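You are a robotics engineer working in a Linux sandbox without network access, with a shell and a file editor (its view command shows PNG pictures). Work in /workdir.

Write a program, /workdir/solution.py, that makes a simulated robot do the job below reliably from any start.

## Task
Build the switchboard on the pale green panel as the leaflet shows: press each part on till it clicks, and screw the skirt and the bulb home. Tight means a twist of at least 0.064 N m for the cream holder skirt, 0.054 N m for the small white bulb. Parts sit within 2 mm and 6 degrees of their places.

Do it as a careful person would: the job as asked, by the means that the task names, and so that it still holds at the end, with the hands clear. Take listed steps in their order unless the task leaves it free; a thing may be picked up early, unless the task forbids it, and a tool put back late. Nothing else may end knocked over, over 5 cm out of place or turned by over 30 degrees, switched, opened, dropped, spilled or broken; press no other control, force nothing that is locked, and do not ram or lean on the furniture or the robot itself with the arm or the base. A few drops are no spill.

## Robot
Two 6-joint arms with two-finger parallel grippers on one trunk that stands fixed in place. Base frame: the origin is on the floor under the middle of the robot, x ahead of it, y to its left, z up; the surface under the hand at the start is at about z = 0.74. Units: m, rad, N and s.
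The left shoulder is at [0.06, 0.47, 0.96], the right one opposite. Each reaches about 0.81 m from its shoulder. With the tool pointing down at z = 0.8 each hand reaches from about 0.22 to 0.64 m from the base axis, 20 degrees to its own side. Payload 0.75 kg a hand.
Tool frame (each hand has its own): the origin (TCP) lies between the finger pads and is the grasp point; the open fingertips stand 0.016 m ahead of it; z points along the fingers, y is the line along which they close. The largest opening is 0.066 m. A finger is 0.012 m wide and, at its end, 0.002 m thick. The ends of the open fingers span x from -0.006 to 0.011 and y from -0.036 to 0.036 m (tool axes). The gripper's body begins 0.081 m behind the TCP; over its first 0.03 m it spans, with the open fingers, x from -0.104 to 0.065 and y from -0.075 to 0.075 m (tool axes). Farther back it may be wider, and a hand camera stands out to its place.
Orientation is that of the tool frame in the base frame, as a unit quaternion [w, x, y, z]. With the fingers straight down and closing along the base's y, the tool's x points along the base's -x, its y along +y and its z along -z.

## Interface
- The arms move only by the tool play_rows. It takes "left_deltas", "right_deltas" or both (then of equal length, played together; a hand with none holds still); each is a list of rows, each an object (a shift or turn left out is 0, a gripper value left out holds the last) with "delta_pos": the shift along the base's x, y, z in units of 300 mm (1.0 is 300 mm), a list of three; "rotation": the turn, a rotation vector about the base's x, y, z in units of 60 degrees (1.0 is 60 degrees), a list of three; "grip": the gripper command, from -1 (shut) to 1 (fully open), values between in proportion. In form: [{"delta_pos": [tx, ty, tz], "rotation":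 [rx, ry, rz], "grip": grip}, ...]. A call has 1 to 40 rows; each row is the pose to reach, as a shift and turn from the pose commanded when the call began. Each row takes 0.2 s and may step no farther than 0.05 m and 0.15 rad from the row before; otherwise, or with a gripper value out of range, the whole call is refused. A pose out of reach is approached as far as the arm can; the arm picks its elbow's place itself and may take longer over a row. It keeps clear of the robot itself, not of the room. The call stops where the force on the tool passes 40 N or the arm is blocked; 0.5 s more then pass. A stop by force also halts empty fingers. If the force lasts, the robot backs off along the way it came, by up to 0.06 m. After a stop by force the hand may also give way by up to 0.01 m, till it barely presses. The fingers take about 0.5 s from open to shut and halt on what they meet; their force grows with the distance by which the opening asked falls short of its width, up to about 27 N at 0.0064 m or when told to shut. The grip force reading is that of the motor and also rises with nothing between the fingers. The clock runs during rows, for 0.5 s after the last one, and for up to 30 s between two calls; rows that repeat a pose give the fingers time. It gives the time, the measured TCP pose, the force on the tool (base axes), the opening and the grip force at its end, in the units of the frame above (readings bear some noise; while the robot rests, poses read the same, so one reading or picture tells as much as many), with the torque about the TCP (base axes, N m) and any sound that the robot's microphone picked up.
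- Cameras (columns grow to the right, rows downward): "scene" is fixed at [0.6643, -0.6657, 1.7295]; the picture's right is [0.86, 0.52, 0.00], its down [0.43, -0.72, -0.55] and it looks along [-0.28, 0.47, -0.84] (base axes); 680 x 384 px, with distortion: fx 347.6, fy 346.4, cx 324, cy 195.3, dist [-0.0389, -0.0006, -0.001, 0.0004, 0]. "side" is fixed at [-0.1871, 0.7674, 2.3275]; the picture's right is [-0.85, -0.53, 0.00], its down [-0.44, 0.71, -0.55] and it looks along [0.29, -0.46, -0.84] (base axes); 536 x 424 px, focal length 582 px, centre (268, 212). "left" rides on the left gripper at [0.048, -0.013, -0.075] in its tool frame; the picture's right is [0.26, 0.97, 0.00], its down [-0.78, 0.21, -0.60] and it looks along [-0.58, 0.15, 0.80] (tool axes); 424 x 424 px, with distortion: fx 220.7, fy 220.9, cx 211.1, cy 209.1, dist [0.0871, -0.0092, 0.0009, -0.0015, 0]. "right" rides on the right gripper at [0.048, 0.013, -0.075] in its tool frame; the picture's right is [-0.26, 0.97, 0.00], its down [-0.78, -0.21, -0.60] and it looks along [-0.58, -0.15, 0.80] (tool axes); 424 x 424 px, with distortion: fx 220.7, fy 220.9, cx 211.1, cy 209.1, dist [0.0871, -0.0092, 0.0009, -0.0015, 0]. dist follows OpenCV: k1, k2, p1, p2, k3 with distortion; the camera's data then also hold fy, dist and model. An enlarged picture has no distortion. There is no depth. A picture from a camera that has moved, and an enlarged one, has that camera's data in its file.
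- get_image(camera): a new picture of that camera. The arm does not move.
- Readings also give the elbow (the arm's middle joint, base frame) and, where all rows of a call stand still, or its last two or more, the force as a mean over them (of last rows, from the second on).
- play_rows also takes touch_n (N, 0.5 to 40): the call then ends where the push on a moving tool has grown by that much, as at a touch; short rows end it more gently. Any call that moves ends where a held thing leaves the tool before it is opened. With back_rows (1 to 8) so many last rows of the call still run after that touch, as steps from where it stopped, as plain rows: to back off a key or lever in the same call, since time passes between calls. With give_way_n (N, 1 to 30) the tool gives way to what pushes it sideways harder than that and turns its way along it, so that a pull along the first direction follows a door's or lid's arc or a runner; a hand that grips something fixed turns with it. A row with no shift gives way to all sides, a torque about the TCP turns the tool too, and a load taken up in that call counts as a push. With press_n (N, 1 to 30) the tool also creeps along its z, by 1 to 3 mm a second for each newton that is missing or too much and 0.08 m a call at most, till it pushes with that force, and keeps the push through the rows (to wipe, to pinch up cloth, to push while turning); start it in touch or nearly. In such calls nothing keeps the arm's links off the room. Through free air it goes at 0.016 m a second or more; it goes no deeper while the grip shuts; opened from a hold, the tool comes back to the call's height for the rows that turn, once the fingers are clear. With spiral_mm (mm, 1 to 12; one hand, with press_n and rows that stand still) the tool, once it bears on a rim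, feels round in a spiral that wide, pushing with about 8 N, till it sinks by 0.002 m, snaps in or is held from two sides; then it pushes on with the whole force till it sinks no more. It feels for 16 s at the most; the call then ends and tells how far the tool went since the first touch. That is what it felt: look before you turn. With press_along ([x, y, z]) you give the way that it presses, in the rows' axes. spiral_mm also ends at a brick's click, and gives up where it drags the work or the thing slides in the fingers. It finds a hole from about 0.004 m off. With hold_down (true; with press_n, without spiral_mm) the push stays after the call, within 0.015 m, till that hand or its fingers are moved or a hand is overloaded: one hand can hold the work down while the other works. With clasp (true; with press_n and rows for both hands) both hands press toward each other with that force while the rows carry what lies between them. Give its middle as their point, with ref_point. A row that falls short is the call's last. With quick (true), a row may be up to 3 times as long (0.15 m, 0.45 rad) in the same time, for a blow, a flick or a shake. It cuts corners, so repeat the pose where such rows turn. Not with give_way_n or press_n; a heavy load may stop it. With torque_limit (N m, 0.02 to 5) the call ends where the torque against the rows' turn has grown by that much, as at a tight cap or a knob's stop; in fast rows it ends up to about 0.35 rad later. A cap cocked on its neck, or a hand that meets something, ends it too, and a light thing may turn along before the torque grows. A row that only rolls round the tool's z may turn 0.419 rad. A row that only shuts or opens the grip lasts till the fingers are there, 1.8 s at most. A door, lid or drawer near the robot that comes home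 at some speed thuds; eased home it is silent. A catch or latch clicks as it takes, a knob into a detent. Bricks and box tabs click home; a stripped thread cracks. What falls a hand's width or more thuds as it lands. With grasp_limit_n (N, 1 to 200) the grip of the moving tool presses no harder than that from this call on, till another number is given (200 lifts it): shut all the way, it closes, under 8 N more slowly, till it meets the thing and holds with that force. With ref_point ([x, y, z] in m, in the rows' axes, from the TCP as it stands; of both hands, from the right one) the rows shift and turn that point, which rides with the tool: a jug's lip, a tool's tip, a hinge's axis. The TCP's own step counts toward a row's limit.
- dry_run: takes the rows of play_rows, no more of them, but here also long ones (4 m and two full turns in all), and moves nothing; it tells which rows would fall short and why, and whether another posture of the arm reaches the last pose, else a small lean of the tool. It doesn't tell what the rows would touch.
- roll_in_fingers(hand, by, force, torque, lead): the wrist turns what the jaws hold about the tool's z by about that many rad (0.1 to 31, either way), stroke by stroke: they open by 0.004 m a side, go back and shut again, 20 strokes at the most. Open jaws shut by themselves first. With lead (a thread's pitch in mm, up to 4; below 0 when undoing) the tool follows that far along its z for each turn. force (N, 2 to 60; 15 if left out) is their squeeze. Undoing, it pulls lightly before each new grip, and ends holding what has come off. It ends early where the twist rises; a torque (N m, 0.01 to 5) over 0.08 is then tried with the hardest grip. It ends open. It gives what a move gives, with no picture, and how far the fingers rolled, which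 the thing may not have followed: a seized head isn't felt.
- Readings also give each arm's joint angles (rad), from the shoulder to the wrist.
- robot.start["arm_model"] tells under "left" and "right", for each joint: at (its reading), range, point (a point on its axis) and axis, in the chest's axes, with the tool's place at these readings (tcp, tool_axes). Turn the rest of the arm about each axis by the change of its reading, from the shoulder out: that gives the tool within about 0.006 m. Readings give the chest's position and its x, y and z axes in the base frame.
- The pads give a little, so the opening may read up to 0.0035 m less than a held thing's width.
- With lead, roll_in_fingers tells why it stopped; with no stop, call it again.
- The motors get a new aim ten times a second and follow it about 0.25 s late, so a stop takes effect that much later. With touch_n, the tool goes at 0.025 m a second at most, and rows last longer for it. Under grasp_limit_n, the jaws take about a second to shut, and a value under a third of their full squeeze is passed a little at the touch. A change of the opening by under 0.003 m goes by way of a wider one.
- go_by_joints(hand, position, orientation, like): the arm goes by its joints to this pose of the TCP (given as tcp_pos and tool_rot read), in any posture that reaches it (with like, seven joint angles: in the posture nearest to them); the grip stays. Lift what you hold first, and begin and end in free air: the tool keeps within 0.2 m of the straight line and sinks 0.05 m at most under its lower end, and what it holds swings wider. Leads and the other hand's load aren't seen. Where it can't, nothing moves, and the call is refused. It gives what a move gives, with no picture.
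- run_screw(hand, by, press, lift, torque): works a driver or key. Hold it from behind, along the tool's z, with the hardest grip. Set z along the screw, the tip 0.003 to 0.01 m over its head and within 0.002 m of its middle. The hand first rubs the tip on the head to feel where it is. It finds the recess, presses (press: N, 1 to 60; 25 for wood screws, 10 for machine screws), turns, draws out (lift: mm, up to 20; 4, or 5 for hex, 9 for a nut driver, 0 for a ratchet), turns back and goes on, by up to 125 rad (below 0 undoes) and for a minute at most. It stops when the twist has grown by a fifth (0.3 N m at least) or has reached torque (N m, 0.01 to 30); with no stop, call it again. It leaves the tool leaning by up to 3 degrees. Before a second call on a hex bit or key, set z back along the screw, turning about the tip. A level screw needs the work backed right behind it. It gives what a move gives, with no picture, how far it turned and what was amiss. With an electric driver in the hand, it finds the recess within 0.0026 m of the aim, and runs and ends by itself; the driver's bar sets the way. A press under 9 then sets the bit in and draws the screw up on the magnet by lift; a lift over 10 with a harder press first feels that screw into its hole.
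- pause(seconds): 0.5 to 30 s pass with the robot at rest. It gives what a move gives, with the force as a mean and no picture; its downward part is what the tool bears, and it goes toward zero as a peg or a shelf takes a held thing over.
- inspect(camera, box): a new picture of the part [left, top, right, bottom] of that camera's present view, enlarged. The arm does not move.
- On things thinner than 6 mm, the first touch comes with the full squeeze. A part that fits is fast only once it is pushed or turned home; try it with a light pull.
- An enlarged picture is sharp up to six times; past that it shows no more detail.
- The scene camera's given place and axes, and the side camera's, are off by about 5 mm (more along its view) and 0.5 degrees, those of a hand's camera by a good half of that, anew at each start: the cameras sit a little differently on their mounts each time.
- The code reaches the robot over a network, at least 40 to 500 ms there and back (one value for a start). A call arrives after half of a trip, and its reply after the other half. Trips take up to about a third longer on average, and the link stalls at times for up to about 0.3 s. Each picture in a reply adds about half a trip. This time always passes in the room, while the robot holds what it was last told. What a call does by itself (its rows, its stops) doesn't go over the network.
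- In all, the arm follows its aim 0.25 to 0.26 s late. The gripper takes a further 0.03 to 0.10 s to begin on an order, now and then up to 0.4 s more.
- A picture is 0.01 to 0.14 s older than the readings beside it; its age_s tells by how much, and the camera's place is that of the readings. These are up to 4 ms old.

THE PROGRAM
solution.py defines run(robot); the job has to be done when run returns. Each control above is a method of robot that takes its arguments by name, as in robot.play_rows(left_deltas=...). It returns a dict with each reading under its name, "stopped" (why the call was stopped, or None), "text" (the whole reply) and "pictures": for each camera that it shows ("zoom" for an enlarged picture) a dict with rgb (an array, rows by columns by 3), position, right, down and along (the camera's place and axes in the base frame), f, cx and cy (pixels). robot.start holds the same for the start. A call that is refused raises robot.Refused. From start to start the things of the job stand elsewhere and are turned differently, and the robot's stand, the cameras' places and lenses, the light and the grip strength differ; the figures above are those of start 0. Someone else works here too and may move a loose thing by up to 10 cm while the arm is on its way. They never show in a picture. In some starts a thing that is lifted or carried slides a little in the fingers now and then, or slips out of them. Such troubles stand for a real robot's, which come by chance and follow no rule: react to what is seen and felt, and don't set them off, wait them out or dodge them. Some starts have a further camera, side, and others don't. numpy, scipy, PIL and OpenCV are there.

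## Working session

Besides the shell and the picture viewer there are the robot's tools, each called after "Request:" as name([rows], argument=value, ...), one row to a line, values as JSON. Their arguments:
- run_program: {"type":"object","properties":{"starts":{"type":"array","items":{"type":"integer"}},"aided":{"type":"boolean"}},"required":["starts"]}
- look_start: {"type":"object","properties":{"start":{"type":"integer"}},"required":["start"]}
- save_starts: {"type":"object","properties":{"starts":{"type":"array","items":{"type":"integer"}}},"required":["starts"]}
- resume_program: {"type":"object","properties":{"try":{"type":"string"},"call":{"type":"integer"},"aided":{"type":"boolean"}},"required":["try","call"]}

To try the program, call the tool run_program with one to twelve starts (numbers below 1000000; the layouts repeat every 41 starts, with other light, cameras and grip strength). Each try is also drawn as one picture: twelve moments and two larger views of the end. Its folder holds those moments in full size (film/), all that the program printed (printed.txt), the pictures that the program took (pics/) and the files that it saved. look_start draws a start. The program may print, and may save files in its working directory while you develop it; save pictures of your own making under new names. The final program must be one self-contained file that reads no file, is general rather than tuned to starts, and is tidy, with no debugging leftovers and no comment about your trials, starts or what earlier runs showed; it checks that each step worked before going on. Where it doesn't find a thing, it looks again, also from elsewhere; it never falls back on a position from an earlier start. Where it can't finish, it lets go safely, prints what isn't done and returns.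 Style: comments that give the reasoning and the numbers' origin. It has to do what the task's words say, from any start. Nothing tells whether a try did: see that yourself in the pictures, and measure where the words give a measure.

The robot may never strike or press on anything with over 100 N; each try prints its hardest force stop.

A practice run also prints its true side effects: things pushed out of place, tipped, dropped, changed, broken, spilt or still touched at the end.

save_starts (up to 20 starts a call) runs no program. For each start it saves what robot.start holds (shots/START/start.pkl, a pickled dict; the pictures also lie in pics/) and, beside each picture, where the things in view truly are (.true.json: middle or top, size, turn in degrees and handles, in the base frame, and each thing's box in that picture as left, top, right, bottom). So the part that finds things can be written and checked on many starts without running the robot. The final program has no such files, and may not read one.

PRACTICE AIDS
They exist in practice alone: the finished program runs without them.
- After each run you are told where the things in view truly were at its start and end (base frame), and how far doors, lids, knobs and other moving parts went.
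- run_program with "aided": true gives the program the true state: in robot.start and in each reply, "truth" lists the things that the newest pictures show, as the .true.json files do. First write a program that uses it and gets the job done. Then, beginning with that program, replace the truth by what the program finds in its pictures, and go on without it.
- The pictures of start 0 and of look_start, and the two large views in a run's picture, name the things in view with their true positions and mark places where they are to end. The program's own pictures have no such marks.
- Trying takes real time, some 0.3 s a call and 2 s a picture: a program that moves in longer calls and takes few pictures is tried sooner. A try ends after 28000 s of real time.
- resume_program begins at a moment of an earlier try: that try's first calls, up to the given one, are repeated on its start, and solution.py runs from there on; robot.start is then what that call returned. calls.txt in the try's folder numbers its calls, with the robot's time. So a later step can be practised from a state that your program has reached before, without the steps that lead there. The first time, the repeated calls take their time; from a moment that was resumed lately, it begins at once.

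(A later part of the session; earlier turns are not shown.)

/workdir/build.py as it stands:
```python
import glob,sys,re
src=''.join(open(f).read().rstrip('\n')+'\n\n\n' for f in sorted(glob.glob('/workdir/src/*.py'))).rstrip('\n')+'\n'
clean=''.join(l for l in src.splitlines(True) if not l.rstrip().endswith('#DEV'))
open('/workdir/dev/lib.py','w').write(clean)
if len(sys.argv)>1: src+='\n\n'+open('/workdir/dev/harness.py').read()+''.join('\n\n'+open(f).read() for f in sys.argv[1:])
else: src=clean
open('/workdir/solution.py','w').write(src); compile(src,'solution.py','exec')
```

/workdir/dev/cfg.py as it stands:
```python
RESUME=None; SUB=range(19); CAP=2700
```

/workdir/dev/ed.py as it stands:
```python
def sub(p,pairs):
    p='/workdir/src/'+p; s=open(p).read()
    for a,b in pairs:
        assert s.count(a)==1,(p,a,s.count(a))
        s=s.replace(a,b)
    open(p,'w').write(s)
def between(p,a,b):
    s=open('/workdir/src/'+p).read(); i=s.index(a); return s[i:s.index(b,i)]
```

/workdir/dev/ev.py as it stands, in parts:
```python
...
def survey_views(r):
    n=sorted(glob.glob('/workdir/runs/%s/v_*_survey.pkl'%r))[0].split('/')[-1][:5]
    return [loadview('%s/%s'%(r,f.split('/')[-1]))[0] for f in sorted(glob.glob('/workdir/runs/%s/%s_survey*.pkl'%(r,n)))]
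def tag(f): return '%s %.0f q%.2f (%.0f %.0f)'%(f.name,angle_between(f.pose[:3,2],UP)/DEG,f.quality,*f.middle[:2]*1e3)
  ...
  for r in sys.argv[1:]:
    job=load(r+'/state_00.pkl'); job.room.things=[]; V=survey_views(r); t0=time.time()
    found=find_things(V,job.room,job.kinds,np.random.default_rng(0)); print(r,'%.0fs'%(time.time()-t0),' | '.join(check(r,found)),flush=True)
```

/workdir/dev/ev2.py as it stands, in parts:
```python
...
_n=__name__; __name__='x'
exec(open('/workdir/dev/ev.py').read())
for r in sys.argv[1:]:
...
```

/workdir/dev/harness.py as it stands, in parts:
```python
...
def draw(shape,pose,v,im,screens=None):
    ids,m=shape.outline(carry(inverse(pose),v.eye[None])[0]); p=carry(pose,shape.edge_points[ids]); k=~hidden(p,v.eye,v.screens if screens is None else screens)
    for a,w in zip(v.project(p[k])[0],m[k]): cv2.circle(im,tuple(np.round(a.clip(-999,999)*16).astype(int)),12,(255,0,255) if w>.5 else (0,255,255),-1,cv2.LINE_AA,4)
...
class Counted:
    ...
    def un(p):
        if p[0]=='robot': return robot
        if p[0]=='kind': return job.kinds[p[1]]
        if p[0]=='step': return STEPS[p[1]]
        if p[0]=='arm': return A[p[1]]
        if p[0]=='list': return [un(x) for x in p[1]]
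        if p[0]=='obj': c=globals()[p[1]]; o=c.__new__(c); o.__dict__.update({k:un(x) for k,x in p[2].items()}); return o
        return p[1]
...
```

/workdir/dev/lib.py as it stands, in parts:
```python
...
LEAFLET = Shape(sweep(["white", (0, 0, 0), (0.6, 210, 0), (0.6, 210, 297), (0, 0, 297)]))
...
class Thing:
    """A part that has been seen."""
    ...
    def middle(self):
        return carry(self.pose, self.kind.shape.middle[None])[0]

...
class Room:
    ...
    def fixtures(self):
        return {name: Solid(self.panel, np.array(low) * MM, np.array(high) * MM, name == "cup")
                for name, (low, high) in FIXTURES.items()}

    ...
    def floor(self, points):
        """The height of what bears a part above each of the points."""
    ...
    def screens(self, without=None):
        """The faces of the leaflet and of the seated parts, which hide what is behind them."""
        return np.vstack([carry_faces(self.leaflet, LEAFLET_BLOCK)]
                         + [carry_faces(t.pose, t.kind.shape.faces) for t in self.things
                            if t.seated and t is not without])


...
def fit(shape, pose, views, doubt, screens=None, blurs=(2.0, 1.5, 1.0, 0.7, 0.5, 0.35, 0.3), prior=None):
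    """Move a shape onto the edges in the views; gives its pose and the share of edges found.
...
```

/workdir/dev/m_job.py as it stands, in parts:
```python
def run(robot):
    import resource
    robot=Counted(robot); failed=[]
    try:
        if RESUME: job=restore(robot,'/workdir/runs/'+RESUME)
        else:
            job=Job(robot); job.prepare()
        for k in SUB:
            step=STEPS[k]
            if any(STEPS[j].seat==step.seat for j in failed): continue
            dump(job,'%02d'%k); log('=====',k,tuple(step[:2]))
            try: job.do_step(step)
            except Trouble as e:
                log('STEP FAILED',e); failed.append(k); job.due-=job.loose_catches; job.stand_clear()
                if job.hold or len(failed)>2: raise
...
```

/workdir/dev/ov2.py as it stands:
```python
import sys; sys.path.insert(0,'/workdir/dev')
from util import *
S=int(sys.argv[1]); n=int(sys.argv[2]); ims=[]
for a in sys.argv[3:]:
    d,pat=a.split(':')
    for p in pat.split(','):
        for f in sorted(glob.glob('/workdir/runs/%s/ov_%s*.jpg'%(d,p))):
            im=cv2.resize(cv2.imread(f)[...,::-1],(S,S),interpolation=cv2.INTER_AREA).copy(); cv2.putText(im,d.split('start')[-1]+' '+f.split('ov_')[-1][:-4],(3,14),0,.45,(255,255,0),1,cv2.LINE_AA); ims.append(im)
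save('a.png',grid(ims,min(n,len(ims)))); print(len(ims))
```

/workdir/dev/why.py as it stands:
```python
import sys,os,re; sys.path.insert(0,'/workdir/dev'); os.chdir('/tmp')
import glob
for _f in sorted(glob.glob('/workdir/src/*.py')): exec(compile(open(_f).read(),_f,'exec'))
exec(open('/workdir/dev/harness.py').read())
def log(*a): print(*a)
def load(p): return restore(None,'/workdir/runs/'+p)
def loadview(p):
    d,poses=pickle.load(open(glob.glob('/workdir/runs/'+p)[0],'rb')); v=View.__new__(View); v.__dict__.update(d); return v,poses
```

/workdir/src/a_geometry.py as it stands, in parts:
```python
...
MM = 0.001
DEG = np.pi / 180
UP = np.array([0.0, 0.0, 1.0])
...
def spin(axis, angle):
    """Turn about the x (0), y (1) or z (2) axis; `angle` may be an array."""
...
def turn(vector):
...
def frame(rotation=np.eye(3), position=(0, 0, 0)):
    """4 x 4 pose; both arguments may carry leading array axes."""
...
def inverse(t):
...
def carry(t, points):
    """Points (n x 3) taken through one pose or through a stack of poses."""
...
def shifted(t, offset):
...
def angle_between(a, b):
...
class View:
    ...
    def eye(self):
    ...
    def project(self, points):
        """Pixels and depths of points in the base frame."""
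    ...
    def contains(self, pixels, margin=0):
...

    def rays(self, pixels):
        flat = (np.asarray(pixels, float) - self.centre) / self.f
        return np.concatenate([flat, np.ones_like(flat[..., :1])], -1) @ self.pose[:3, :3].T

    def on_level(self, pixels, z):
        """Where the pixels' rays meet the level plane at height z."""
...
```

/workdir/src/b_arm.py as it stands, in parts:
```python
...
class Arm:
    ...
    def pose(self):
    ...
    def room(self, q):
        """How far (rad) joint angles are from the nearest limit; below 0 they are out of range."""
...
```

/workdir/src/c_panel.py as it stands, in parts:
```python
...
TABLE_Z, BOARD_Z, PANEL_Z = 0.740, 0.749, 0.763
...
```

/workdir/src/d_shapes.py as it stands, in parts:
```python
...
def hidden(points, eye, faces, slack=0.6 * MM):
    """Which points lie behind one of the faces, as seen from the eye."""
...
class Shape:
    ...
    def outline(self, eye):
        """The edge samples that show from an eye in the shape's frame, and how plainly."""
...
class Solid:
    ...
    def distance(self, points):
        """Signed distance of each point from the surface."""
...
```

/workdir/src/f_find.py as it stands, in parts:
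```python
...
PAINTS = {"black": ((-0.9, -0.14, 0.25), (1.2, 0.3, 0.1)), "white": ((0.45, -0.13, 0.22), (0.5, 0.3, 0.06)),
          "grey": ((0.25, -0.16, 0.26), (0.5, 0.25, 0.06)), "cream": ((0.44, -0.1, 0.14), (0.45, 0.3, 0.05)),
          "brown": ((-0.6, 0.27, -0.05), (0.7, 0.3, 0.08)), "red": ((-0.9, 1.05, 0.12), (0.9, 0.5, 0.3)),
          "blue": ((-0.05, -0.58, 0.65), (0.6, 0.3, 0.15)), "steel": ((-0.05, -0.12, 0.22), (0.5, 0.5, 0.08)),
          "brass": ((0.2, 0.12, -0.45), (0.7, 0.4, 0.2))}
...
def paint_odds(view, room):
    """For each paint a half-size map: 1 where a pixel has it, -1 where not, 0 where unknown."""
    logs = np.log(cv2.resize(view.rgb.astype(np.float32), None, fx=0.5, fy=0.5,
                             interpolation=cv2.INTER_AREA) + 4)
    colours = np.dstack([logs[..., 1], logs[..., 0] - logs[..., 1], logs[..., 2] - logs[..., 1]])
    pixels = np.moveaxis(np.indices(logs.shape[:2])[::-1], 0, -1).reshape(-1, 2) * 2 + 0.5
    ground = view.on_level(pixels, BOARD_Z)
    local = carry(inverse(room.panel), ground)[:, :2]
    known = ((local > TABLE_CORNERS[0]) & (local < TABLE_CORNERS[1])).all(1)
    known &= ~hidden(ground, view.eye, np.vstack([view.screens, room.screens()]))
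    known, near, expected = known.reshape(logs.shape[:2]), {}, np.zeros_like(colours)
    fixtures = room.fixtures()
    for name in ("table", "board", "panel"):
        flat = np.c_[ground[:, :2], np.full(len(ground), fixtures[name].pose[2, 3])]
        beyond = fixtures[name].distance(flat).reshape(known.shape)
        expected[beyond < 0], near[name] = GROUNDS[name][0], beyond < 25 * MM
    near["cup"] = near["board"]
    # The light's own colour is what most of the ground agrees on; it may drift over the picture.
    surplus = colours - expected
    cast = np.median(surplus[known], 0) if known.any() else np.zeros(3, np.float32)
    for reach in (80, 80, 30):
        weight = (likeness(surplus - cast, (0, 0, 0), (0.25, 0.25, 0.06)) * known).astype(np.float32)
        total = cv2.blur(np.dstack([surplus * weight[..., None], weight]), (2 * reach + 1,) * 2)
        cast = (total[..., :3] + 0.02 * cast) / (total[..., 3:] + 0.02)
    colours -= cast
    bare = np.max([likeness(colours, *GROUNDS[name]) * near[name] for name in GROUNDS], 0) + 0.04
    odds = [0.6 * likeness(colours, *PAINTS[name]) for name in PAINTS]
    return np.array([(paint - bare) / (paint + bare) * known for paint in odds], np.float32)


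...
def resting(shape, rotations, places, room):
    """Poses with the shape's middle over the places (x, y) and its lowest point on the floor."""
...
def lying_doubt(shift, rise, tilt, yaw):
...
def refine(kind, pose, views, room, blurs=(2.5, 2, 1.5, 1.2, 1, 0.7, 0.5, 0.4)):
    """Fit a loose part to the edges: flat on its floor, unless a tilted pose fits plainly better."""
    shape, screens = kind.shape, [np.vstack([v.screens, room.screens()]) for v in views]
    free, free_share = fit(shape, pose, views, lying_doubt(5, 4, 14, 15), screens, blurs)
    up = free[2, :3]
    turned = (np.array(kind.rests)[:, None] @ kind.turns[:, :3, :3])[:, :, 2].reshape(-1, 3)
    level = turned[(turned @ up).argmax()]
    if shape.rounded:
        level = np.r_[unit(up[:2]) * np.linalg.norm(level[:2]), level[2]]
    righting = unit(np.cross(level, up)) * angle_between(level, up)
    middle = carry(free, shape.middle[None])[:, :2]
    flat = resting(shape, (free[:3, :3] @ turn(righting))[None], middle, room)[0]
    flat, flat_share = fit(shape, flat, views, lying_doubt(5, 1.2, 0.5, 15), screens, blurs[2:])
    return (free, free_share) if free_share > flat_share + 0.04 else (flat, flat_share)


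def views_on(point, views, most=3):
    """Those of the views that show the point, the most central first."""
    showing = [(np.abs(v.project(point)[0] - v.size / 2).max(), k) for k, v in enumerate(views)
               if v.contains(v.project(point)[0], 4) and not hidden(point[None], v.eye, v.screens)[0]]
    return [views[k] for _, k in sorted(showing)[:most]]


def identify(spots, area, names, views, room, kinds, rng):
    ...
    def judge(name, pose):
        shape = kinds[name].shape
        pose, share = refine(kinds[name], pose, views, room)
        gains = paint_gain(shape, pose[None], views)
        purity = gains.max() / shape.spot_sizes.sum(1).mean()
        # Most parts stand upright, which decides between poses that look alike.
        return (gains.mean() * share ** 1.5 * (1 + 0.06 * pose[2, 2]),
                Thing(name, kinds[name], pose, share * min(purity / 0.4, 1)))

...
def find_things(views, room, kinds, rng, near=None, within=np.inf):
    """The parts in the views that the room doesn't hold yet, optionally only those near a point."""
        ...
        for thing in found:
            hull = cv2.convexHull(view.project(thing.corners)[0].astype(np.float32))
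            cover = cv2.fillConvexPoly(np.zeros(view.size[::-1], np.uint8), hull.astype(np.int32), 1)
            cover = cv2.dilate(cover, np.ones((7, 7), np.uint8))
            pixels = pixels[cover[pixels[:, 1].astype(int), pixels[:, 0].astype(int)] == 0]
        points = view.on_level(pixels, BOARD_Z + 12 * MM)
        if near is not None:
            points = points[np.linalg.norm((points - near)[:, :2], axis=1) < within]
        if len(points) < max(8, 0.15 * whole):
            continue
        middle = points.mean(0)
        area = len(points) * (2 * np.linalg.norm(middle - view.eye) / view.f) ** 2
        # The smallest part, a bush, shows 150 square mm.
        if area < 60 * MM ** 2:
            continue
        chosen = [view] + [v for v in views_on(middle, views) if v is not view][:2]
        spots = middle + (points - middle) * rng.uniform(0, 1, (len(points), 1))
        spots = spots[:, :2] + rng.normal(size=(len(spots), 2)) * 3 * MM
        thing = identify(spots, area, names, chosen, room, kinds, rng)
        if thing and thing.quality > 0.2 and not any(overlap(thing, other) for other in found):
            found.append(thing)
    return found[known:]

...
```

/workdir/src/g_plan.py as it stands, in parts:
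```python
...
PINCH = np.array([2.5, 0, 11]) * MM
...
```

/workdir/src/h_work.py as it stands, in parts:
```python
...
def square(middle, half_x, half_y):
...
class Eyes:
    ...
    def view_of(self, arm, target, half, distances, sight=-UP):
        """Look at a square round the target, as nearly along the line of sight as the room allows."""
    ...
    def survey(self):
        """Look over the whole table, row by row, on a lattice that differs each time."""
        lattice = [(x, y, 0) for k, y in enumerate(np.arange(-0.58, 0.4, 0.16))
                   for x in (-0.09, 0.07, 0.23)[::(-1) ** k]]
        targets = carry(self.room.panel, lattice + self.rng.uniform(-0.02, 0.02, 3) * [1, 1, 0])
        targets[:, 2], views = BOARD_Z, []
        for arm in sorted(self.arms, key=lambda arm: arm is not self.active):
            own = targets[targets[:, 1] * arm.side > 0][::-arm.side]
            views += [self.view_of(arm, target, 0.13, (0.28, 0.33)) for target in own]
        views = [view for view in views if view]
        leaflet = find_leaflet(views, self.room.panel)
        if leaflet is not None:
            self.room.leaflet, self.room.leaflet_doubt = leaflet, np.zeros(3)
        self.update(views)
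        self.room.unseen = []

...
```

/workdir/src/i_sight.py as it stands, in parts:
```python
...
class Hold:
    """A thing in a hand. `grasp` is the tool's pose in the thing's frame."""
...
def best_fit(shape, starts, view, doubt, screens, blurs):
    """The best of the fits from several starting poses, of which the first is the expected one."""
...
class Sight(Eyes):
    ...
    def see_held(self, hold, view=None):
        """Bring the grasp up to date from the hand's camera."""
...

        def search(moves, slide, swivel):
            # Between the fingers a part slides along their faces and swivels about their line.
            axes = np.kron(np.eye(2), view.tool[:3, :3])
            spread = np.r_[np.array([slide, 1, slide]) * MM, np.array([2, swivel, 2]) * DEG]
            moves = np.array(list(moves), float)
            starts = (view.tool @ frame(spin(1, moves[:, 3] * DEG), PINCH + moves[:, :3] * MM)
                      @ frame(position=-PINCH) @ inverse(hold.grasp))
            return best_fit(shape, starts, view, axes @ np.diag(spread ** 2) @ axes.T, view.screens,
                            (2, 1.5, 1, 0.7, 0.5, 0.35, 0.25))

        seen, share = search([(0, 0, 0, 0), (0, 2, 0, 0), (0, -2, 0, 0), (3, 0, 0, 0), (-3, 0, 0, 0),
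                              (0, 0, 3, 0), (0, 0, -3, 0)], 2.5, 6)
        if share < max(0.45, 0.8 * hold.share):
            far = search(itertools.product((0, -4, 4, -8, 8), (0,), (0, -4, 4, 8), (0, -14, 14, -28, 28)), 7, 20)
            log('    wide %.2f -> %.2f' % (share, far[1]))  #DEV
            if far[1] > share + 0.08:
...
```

View /workdir/view/a.png

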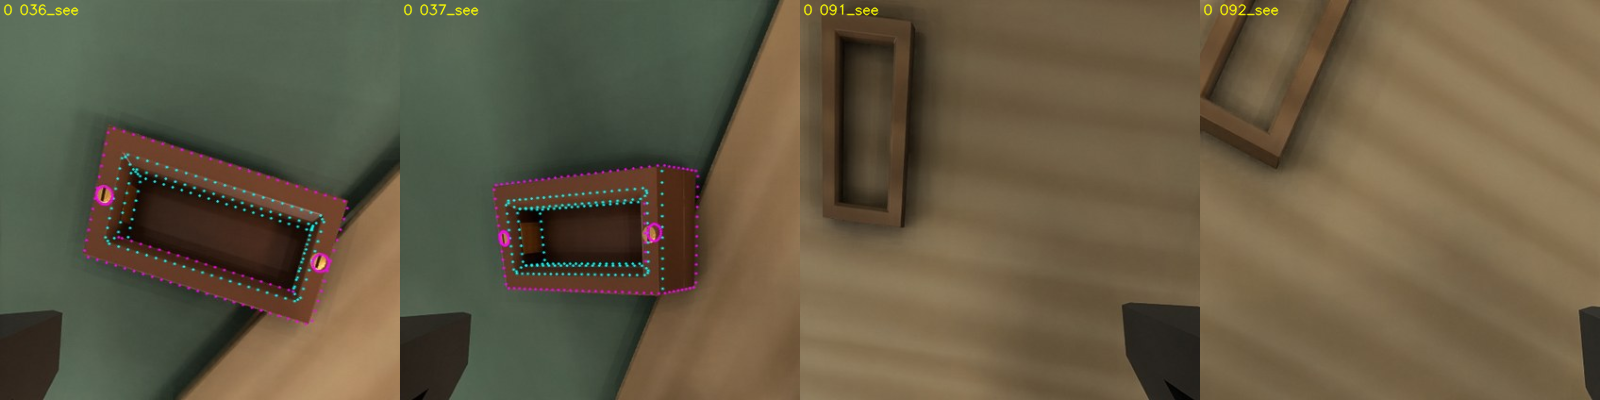

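```bash
cd /workdir && python3 - <<'E'
exec(open('/workdir/dev/ed.py').read())
sub('f_find.py',[
("""        # Most parts stand upright, which decides between poses that look alike.
        return (gains.mean() * share ** 1.5 * (1 + 0.06 * pose[2, 2]),
""","""        outlines = [shape.outline(carry(inverse(pose), view.eye[None])[0]) for view in views]
        detail = sum(shape.edge_lengths[ids] @ marks for ids, marks in outlines)
        # A plain side fits wherever one with a hollow does, so more edges explained count for more.
        # Most parts stand upright, which decides between poses that look alike.
        return (gains.mean() * share ** 2 * detail ** 0.5 * (1 + 0.06 * pose[2, 2]),
"""),
("        if len(points) < max(8, 0.15 * whole):\n            continue\n","        if len(points) < 8:\n            continue\n"),
("""        # The smallest part, a bush, shows 150 square mm.
        if area < 60 * MM ** 2:
""","""        # The smallest part, a bush, shows 150 square mm. A found part leaves a fringe of its blob.
        if area < (60 if len(points) > 0.15 * whole else 200) * MM ** 2:
"""),
])
E
cat > /tmp/evall.sh <<'E'
cd /workdir
(python3 dev/ev.py $(cd runs; ls -d 023_*) > /tmp/ev_a.txt 2>&1; python3 dev/ev2.py $(cd runs; ls -d 023_*| head -6) > /tmp/ev_c.txt 2>&1) &
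python3 dev/ev.py $(cd runs; ls -d 024_*) > /tmp/ev_b.txt 2>&1; python3 dev/ev2.py $(cd runs; ls -d 023_*|tail -4; ls -d 024_*) > /tmp/ev_d.txt 2>&1
wait; cat /tmp/ev_[abcd].txt | grep -E '\->|MISS|ghost|weak|Error'
E
bash /tmp/evall.sh
```

```text
023_start0 12s brown base 11 -> brown base 174 q0.42 (622 158)
023_start1 14s ghost white base 105 q0.33 (666 -106)
023_start10 14s brown base 0 -> brown base 0 q0.33 (584 13) | ghost white base 101 q0.25 (676 23) | ghost cover 79 q0.24 (674 91) | ghost white base 96 q0.24 (669 -161)
023_start11 11s brown carrier 0 -> brown base 103 q0.29 (581 272)
023_start14 13s cover 14 -> cover 2 q0.55 (663 -278)
023_start15 12s knob 95 -> knob 87 q0.31 (344 -73)
023_start4 9s bush 0 -> bush 165 q0.59 (626 -141)
023_start9 11s white base 0 -> white base 173 q0.69 (495 349)
024_start18 10s lamp body 90 -> knob 89 q0.43 (305 49)
024_start19 12s ghost cover 76 q0.28 (694 -223)
024_start2 10s white base 0 -> white base 13 q0.64 (451 98) | switch 0 -> cover 0 q0.29 (613 -50)
024_start8 11s white carrier 180 -> white carrier 5 q0.60 (344 441)
023_start0 15 002 breaker 0 -> breaker 0 q0.37 (446 332) | 091 MISS switch
```

```bash
cd /workdir && cat > /tmp/t14.py <<'E'
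__name__='x'
exec(open('/workdir/dev/ev.py').read())
cols=[]
for r,p,paint in [('023_start1',(666,-106),'white'),('023_start10',(676,23),'white'),('023_start10',(669,-161),'white'),('024_start19',(694,-223),'white')]:
    job=load(r+'/state_00.pkl'); V=survey_views(r); P=np.r_[np.array(p)*MM,.758]; col=[]
    print(carry(inverse(job.room.leaflet),P[None])*1e3,job.room.leaflet_doubt)
    for v in (views_on(P,V)*2)[:2]:
        o=paint_odds(v,job.room)[list(PAINTS).index(paint)]; im=v.rgb.copy(); draw(LEAFLET,job.room.leaflet,v,im); cv2.circle(im,tuple(v.project(P)[0].astype(int)),5,(255,0,0))
        col+=[cv2.resize(im[...,::-1],(350,350)),np.repeat(cv2.resize(((o+1)*127).astype(np.uint8),(350,350))[...,None],3,2)]
    cols.append(np.hstack(col))
cv2.imwrite('/workdir/view/a.png',cv2.resize(np.vstack(cols),None,fx=.8,fy=.8))
E
python3 /tmp/t14.py
```

```text
[[  -5.33 -134.76   14.36]] [0. 0. 0.]
[[-2.91 68.57 15.6 ]] [0. 0. 0.]
[[  -2.19 -115.56   16.78]] [0. 0. 0.]
[[  -9.55 -181.72   14.52]] [0. 0. 0.]
```

View /workdir/view/a.png

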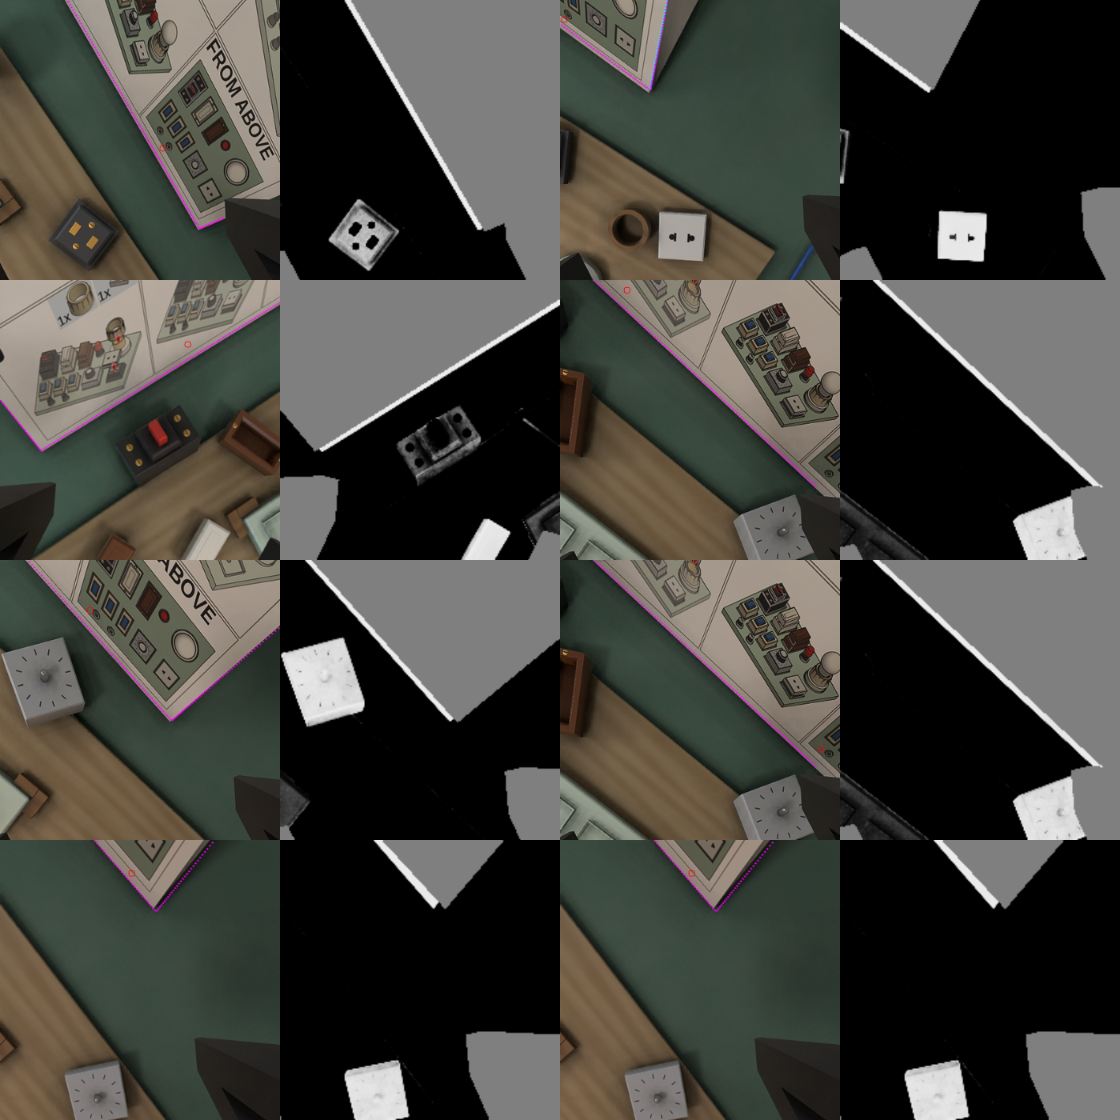

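```bash
cd /workdir && python3 - <<'E'
exec(open('/workdir/dev/ed.py').read())
sub('f_find.py',[
("""    known &= ~hidden(ground, view.eye, np.vstack([view.screens, room.screens()]))
""","""    # The leaflet's foot is lower than the board, so the rays are followed farther.
    known &= ~hidden(view.on_level(pixels, BOARD_Z - 20 * MM), view.eye, np.vstack([view.screens, room.screens()]))
"""),
("""def views_on(point, views, most=3):
    \"\"\"Those of the views that show the point, the most central first.\"\"\"
""","""def views_on(point, views, most=3):
    \"\"\"Those of the views that show the point, the most central first.\"\"\"
"""),
])
sub('h_work.py',[
("""        \"\"\"Look over the whole table, row by row, on a lattice that differs each time.\"\"\"
""","""        \"\"\"Look over the whole table on a lattice that differs each time, and then into its gaps.\"\"\"
"""),
("""            views += [self.view_of(arm, target, 0.13, (0.28, 0.33)) for target in own]
        views = [view for view in views if view]
""","""            views += filter(None, [self.view_of(arm, target, 0.13, (0.28, 0.33)) for target in own])
            for spot in spots[spots[:, 1] * arm.side > 0][::arm.side]:
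                if not any(view.shows(square(spot, 12 * MM, 12 * MM)) for view in views):
                    views += filter(None, [self.view_of(arm, spot, 0.13, (0.28, 0.33))])
"""),
("""        targets[:, 2], views = BOARD_Z, []
""","""        spots = carry(self.room.panel, [(x, y, -0.005) for y in np.arange(-0.62, 0.42, 0.03)
                                        for x in np.arange(-0.14, 0.23 + 0.08 * (abs(y + 0.1) > 0.25), 0.03)])
        spots = spots[self.room.fixtures()["panel"].distance(spots) > 0]
        targets[:, 2], views = BOARD_Z, []
"""),
])
sub('f_find.py',[("if v.contains(v.project(point)[0], 4) and not hidden(point[None], v.eye, v.screens)[0]]","if v.shows(point[None])]")])
E
cat src/c_panel.py | head -30; cat > /tmp/t15.py <<'E'
__name__='x'
exec(open('/workdir/dev/ev.py').read())
for r in sorted(x.split('/')[-1] for x in glob.glob('/workdir/runs/02[34]_*'))[::2]:
    job=load(r+'/state_00.pkl'); V=survey_views(r)
    spots = carry(job.room.panel, [(x, y, -0.005) for y in np.arange(-0.62, 0.42, 0.03) for x in np.arange(-0.14, 0.23 + 0.08 * (abs(y + 0.1) > 0.25), 0.03)])
    spots = spots[job.room.fixtures()["panel"].distance(spots) > 0]
    def shows(v,p): return v.contains(v.project(p)[0],4).all() and not hidden(p,v.eye,v.screens).any()
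    t0=time.time(); un=np.array([s for s in spots if not any(shows(v,square(s,.012,.012)) for v in V)]); n=0; left=un.copy()
    while len(left): n+=1; left=left[np.linalg.norm(left-left[0],axis=1)>.09]
    print(r,len(spots),len(un),n,'%.1f'%(time.time()-t0),(carry(inverse(job.room.panel),un)[::6,:2]*100).round().astype(int).tolist())
E
python3 /tmp/t15.py
```

```text
# ---------------------------------------------------------------------------------------------
# The panel, and the calibration of the arms on it
# ---------------------------------------------------------------------------------------------

# Panel frame: origin on the top face at the first switch's seat, x away from the robot, y to
# its left. Each seat has a dark dot in its middle; their places come from a bundle adjustment
# of close pictures.
SEATS = {"switch 1": (0, 0), "switch 2": (0, -38), "switch 3": (0, -76), "regulator": (-6, -129),
         "outlet base": (-6, -198), "bush 1": (-45, -19), "bush 2": (-45, -59),
         "breaker": (78, -4), "white base": (78, -52), "brown base": (78, -96),
         "lamp body": (85, -131), "holder": (78, -190)}
DOTS = np.array([(x, y, 0) for x, y in SEATS.values()]) * MM
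TABLE_Z, BOARD_Z, PANEL_Z = 0.740, 0.749, 0.763


def find_dots(view):
    """Sub-pixel middles of the dark, elliptic spots that lie on pale green."""
    rgb = view.rgb.astype(np.float32)
    green = cv2.GaussianBlur(rgb[..., 1], (0, 0), 0.6)
    around = cv2.morphologyEx(green, cv2.MORPH_CLOSE, np.ones((31, 31), np.uint8))
    dark = (green < 0.62 * around).astype(np.uint8)
    count, labels, stats, _ = cv2.connectedComponentsWithStats(dark, connectivity=4)
    found = []
    for k in range(1, count):
        x, y, w, h, area = stats[k]
        if not 10 <= area <= 800 or not view.contains(np.array([[x, y], [x + w, y + h]]), 3).all():
            continue
        window = np.s_[y - 3:y + h + 3, x - 3:x + w + 3]
        spot = (labels[window] == k).astype(np.uint8)
        spread = np.linalg.eigvalsh(np.cov(np.nonzero(spot)) + np.eye(2) / 12)
023_start0 455 35 16 0.2 [[-14, -53], [-2, -50], [31, -47], [16, -20], [13, 1], [16, 28]]
023_start10 455 33 12 0.2 [[31, -62], [31, -41], [-14, -2], [-2, 16], [-2, 28], [28, 31]]
023_start14 455 24 10 0.2 [[31, -62], [1, -50], [31, -47], [13, -20]]
023_start4 455 28 15 0.2 [[31, -59], [-2, -50], [13, -2], [13, 13], [31, 28]]
023_start7 455 27 13 0.2 [[31, -59], [13, -50], [13, -17], [16, 1], [31, 34]]
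024_start12 455 18 9 0.2 [[1, -53], [13, 1], [31, 19]]
024_start16 455 17 9 0.2 [[31, -53], [16, -20], [13, 13]]
024_start18 455 23 11 0.2 [[-2, -56], [13, -50], [13, -2], [31, 16]]
024_start2 455 36 16 0.2 [[31, -62], [4, -50], [1, -47], [13, -20], [13, 1], [13, 28]]
024_start6 455 34 15 0.1 [[-2, -53], [-2, -50], [31, -50], [10, -32], [16, -2], [31, 19]]
```

```bash
cd /workdir && python3 - <<'E'
exec(open('/workdir/dev/ed.py').read())
sub('a_geometry.py',[("""    def rays(self, pixels):
""","""    def shows(self, points):
        \"\"\"Whether all the points are in the picture, and none is behind a finger.\"\"\"
        return self.contains(self.project(points)[0], 4).all() and not hidden(points, self.eye, self.screens).any()

    def rays(self, pixels):
""")])
sub('h_work.py',[("self.view_of(arm, target, 0.13, (0.28, 0.33)) for target in own","self.view_of(arm, target, 0.14, (0.28, 0.33)) for target in own"),
("self.view_of(arm, spot, 0.13, (0.28, 0.33))","self.view_of(arm, spot, 0.14, (0.28, 0.33))")])
E
grep -n -A4 "def views_on" src/f_find.py; sed -n '/def survey/,/unseen = \[\]/p' src/h_work.py; grep -n -B3 -A12 "TROUBLE.*bulb is not in the fingers as" runs/023_start15/log.txt | cut -c1-200 | head -70
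```

```text
119:def views_on(point, views, most=3):
120-    """Those of the views that show the point, the most central first."""
121-    showing = [(np.abs(v.project(point)[0] - v.size / 2).max(), k) for k, v in enumerate(views)
122-               if v.shows(point[None])]
123-    return [views[k] for _, k in sorted(showing)[:most]]
    def survey(self):
        """Look over the whole table on a lattice that differs each time, and then into its gaps."""
        lattice = [(x, y, 0) for k, y in enumerate(np.arange(-0.58, 0.4, 0.16))
                   for x in (-0.09, 0.07, 0.23)[::(-1) ** k]]
        targets = carry(self.room.panel, lattice + self.rng.uniform(-0.02, 0.02, 3) * [1, 1, 0])
        spots = carry(self.room.panel, [(x, y, -0.005) for y in np.arange(-0.62, 0.42, 0.03)
                                        for x in np.arange(-0.14, 0.23 + 0.08 * (abs(y + 0.1) > 0.25), 0.03)])
        spots = spots[self.room.fixtures()["panel"].distance(spots) > 0]
        targets[:, 2], views = BOARD_Z, []
        for arm in sorted(self.arms, key=lambda arm: arm is not self.active):
            own = targets[targets[:, 1] * arm.side > 0][::-arm.side]
            views += filter(None, [self.view_of(arm, target, 0.14, (0.28, 0.33)) for target in own])
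            for spot in spots[spots[:, 1] * arm.side > 0][::arm.side]:
                if not any(view.shows(square(spot, 12 * MM, 12 * MM)) for view in views):
                    views += filter(None, [self.view_of(arm, spot, 0.14, (0.28, 0.33))])
        leaflet = find_leaflet(views, self.room.panel)
        if leaflet is not None:
            self.room.leaflet, self.room.leaflet_doubt = leaflet, np.zeros(3)
        self.update(views)
        self.room.unseen = []
667-  at [ 0.06 -0.76 -1.27] [-20.7 -13.5   4.2]
668-    wide 0.18 -> 0.24
669-    332_held share 0.18 w 42.0 [ 0.39 -0.82  0.38] [-1.14 -1.03  0.68]
670:  TROUBLE Trouble the bulb is not in the fingers as it should be fetch>take>see_held
671-    wide 0.19 -> 0.25
672-    333_held share 0.19 w 42.0 [ 0.33 -1.02  0.66] [-1.27 -0.11  0.75]
673:  TROUBLE Trouble the bulb is not in the fingers as it should be recover>see_held
674-    wide 0.21 -> 0.31
675-    334_held share 0.31 w 42.0 [-3.32 -0.87  1.4 ] [ -2.37 -22.37   0.41]
676-    wide 0.30 -> 0.36
677-    335_held share 0.30 w 42.0 [-1.1   0.1   0.55] [ 0.36  2.03 -0.01]
678:  TROUBLE Trouble the bulb is not in the fingers as it should be fetch>set_on>line_up>see_both>see_held
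679-    wide 0.36 -> 0.37
680-    336_held share 0.36 w 42.0 [-1.2   0.12  0.77] [-0.02  2.18  0.23]
681-  place: direct inf via 0.1 + 7.5 [ 0.47 -0.35  0.75] up 1.0
682-    wide 0.42 -> 0.42
683-    337_held share 0.42 w 42.0 [-0.31 -0.28  0.06] [-0.18  0.49  0.02]
684-  down [2.5  0.82 1.55] [2.7 1.1 6.8]
685-Traceback (most recent call last):
686-  File "solution.py", line 2483, in run
687-    try: job.do_step(step)
688-         ~~~~~~~~~~~^^^^^^
689-  File "solution.py", line 2357, in do_step
690-    self.persist(lambda: (self.part or self.fetch(step)) and self.secure(step))
```

```bash
cd /workdir && sed -n 655,667p runs/023_start15/log.txt | cut -c1-200; python3 dev/ov2.py 400 4 023_start15:329,330,331,332,334,335,336,337
```

```text
    326_seated share 0.71 [-0.13 -0.5   2.79] [0.22 0.21 0.18]
    tips [-0.45 -0.72  0.29] [-6.2 -6.   5.3]
  !! call 1544 secure>push_home>press ['heard: snap']
     F3 [-0.34 -0.12 -1.2 ] [-0.    0.17  0.  ] [-7.6 -6.3  6.1]
    327_panel share 0.54 [ 0.41  0.51 -0.85] [ 0.29  0.05 -0.44]
    328_seated share 0.74 [-0.31 -0.98  0.87] [-0.77 -0.45  0.3 ]
== state 18 call 1547 t 3336 real 2663
===== 18 ('bulb', 'holder')
    329_see bulb 14 q0.69 (652 -139)
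    330_see
  plan right total 4.5  pinch [ 0.   0.  50.5] lean 36 in part 30 w 45
    331_lying share 0.33 [-0.19  0.59 -0.26]
  at [ 0.06 -0.76 -1.27] [-20.7 -13.5   4.2]
8
```

View /workdir/view/a.png

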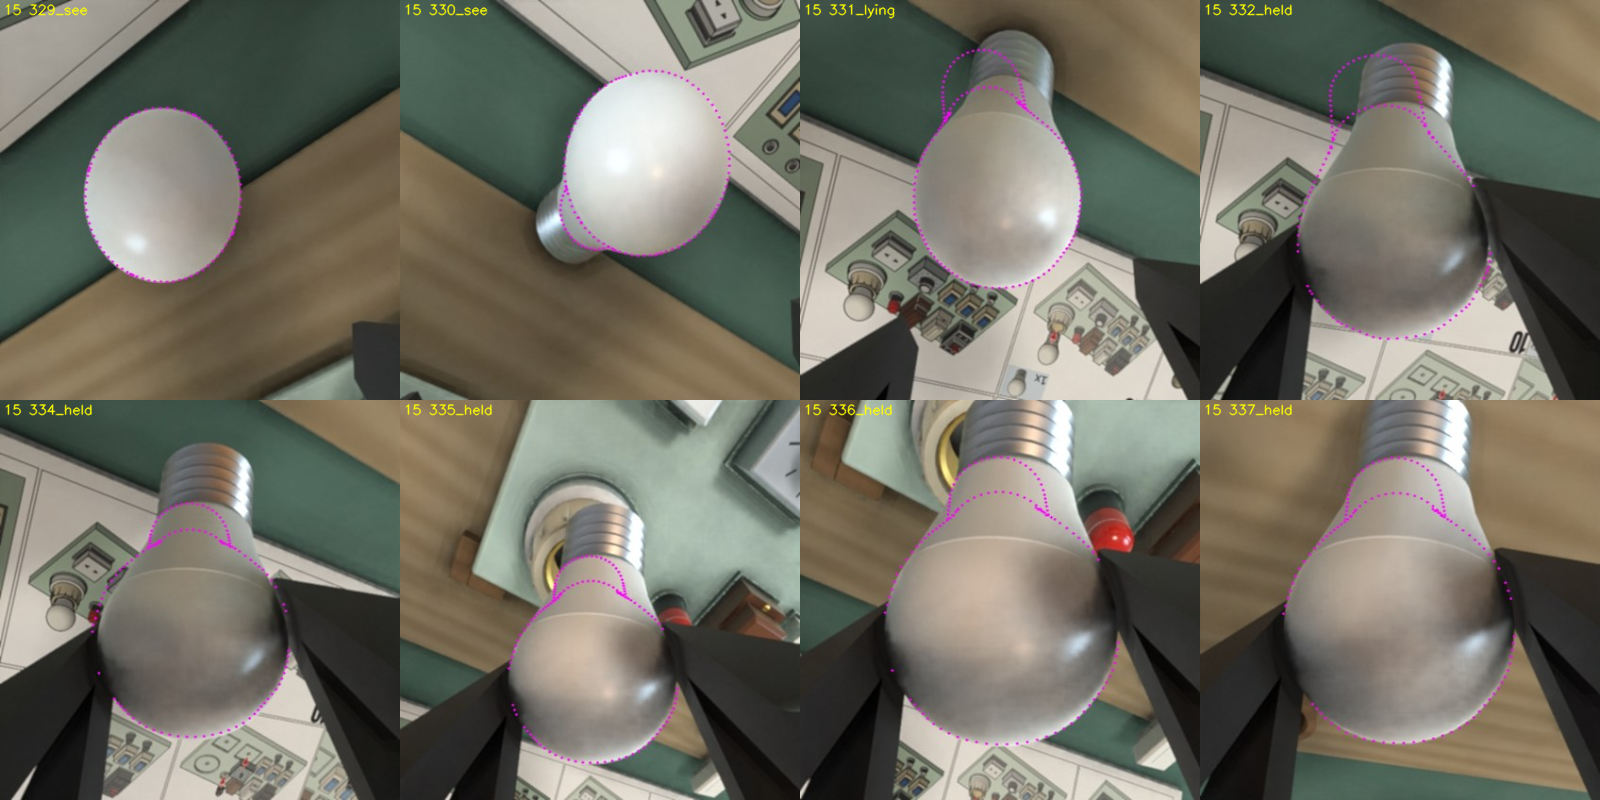

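```bash
cd /workdir && python3 - <<'E'
exec(open('/workdir/dev/ed.py').read())
sub('f_find.py',[
("""    middle = carry(free, shape.middle[None])[:, :2]
    flat = resting(shape, (free[:3, :3] @ turn(righting))[None], middle, room)[0]
    flat, flat_share = fit(shape, flat, views, lying_doubt(5, 1.2, 0.5, 15), screens, blurs[2:])
""","""    middle = carry(free, shape.middle[None])
    flat = resting(shape, (free[:3, :3] @ turn(righting))[None], middle[:, :2], room)[0]
    # Near the board's edge, the part may be on either level.
    rises = np.unique(room.floor(square(middle, 7 * MM, 7 * MM))) - room.floor(middle)
    flat, flat_share = max((fit(shape, shifted(flat, rise * UP), views, lying_doubt(5, 1.2, 0.5, 15), screens,
                                blurs[2:]) for rise in rises), key=lambda entry: entry[1])
""")])
sub('i_sight.py',[
("""        def search(moves, slide, swivel):
            # Between the fingers a part slides along their faces and swivels about their line.
            axes = np.kron(np.eye(2), view.tool[:3, :3])
            spread = np.r_[np.array([slide, 1, slide]) * MM, np.array([2, swivel, 2]) * DEG]
            moves = np.array(list(moves), float)
            starts = (view.tool @ frame(spin(1, moves[:, 3] * DEG), PINCH + moves[:, :3] * MM)
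                      @ frame(position=-PINCH) @ inverse(hold.grasp))
            return best_fit(shape, starts, view, axes @ np.diag(spread ** 2) @ axes.T, view.screens,
                            (2, 1.5, 1, 0.7, 0.5, 0.35, 0.25))

        seen, share = search([(0, 0, 0, 0), (0, 2, 0, 0), (0, -2, 0, 0), (3, 0, 0, 0), (-3, 0, 0, 0),
                              (0, 0, 3, 0), (0, 0, -3, 0)], 2.5, 6)
        if share < max(0.45, 0.8 * hold.share):
            far = search(itertools.product((0, -4, 4, -8, 8), (0,), (0, -4, 4, 8), (0, -14, 14, -28, 28)), 7, 20)
""","""        def search(shifts, turns, spread):
            \"\"\"Fit from each shift (mm) with each turn (degrees) of the part about the pinch.\"\"\"
            axes = np.kron(np.eye(2), view.tool[:3, :3]) * spread * np.repeat([MM, DEG], 3)
            moves = frame(turn(np.array(turns) * DEG)[:, None], PINCH + np.array(shifts) * MM).reshape(-1, 4, 4)
            starts = view.tool @ moves @ frame(position=-PINCH) @ inverse(hold.grasp)
            return best_fit(shape, starts, view, axes @ axes.T, view.screens, (2, 1.5, 1, 0.7, 0.5, 0.35, 0.25))

        # Between the fingers a part slides along their faces and swivels about their line.
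        seen, share = search(np.r_[[[0, 0, 0]], np.diag([3, 2, 3]), -np.diag([3, 2, 3])], [(0, 0, 0)],
                             (2.5, 1, 2.5, 2, 6, 2))
        if share < max(0.45, 0.8 * hold.share):
            swivels = (0, -14, 14, -28, 28)
            if hold.thing.name == "bulb":
                # A globe can turn every way.
                far = search([(0, 0, 0)], list(itertools.product(swivels[:3], swivels, swivels[:3])),
                             (5, 3, 5, 15, 20, 15))
            else:
                far = search(list(itertools.product((0, -4, 4, -8, 8), (0,), (0, -4, 4, 8))),
                             [(0, swivel, 0) for swivel in swivels], (7, 1, 7, 2, 20, 2))
""")])
E
cat > /tmp/t16.py <<'E'
__name__='x'
exec(open('/workdir/dev/ev.py').read())
job=load('023_start15/state_18.pkl'); V=[loadview('023_start15/v_%d_see.pkl'%k)[0] for k in (329,330)]
job.room.things=[t for t in job.room.things if t.seated]
print([tag(f) for f in find_things(V,job.room,{'bulb':job.kinds['bulb']},job.rng)])
for k in (332,335,337):
    v,p=loadview('023_start15/v_%d_held.pkl'%k); h=Hold(job.arms[0],Thing('bulb',job.kinds['bulb'],p[0]),inverse(p[0])@v.tool,.045)
    job.see_held(h,v); print(angle_between((v.tool@inverse(h.grasp))[:3,2],UP)/DEG)
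E
python3 /tmp/t16.py; python3 - <<'E'
import cv2,numpy as np
cv2.imwrite('/workdir/view/a.png',np.hstack([cv2.imread('/tmp/ov_%03d_held.jpg'%k) for k in (1,2,3)]))
E
```

```text
['bulb 0 q0.78 (650 -137)']
    wide 0.21 -> 0.58
    001_held share 0.58 w 0.0 [-0.32  2.56  0.18] [-11.98   4.45   4.43]
0.9497907421026591
    wide 0.30 -> 0.54
    002_held share 0.54 w 0.0 [ 4.56  2.61 -1.99] [-12.35  23.15   1.21]
27.968718295856444
    wide 0.42 -> 0.66
    003_held share 0.66 w 0.0 [ 5.    2.77 -2.36] [-10.74  23.9    3.93]
26.1419346226982
```

View /workdir/view/a.png

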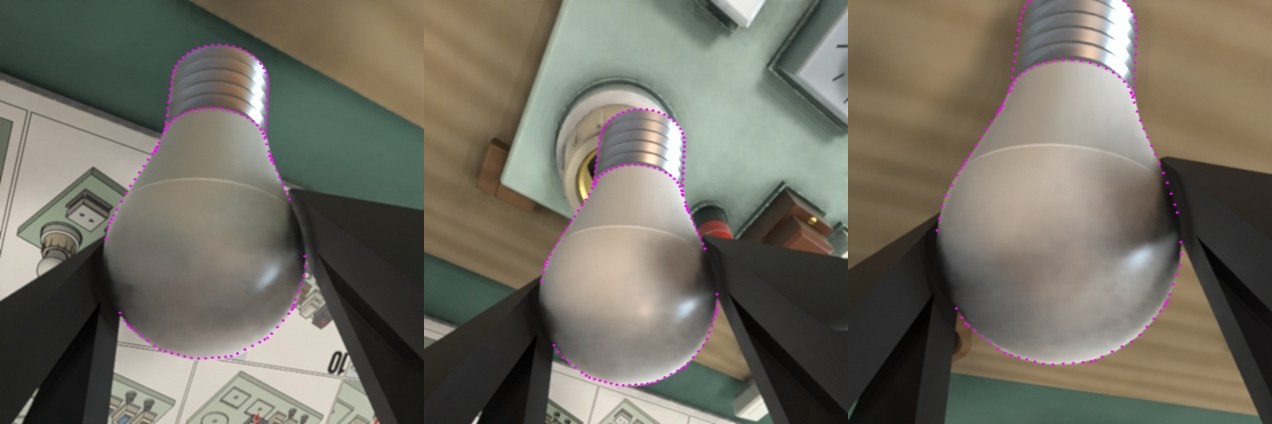

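```bash
cd /workdir
echo "RESUME=None; SUB=range(19); CAP=2900" > dev/cfg.py && python3 build.py dev/cfg.py dev/m_job.py && python3 -c "import ast;ast.parse(open('solution.py').read())" && df -h /workdir | tail -1 && free -g
```

```text
/dev/vda        252G   11G   71G  13% /
               total        used        free      shared  buff/cache   available
Mem:               3           0           2           0           1           3
Swap:              0           0           0
```

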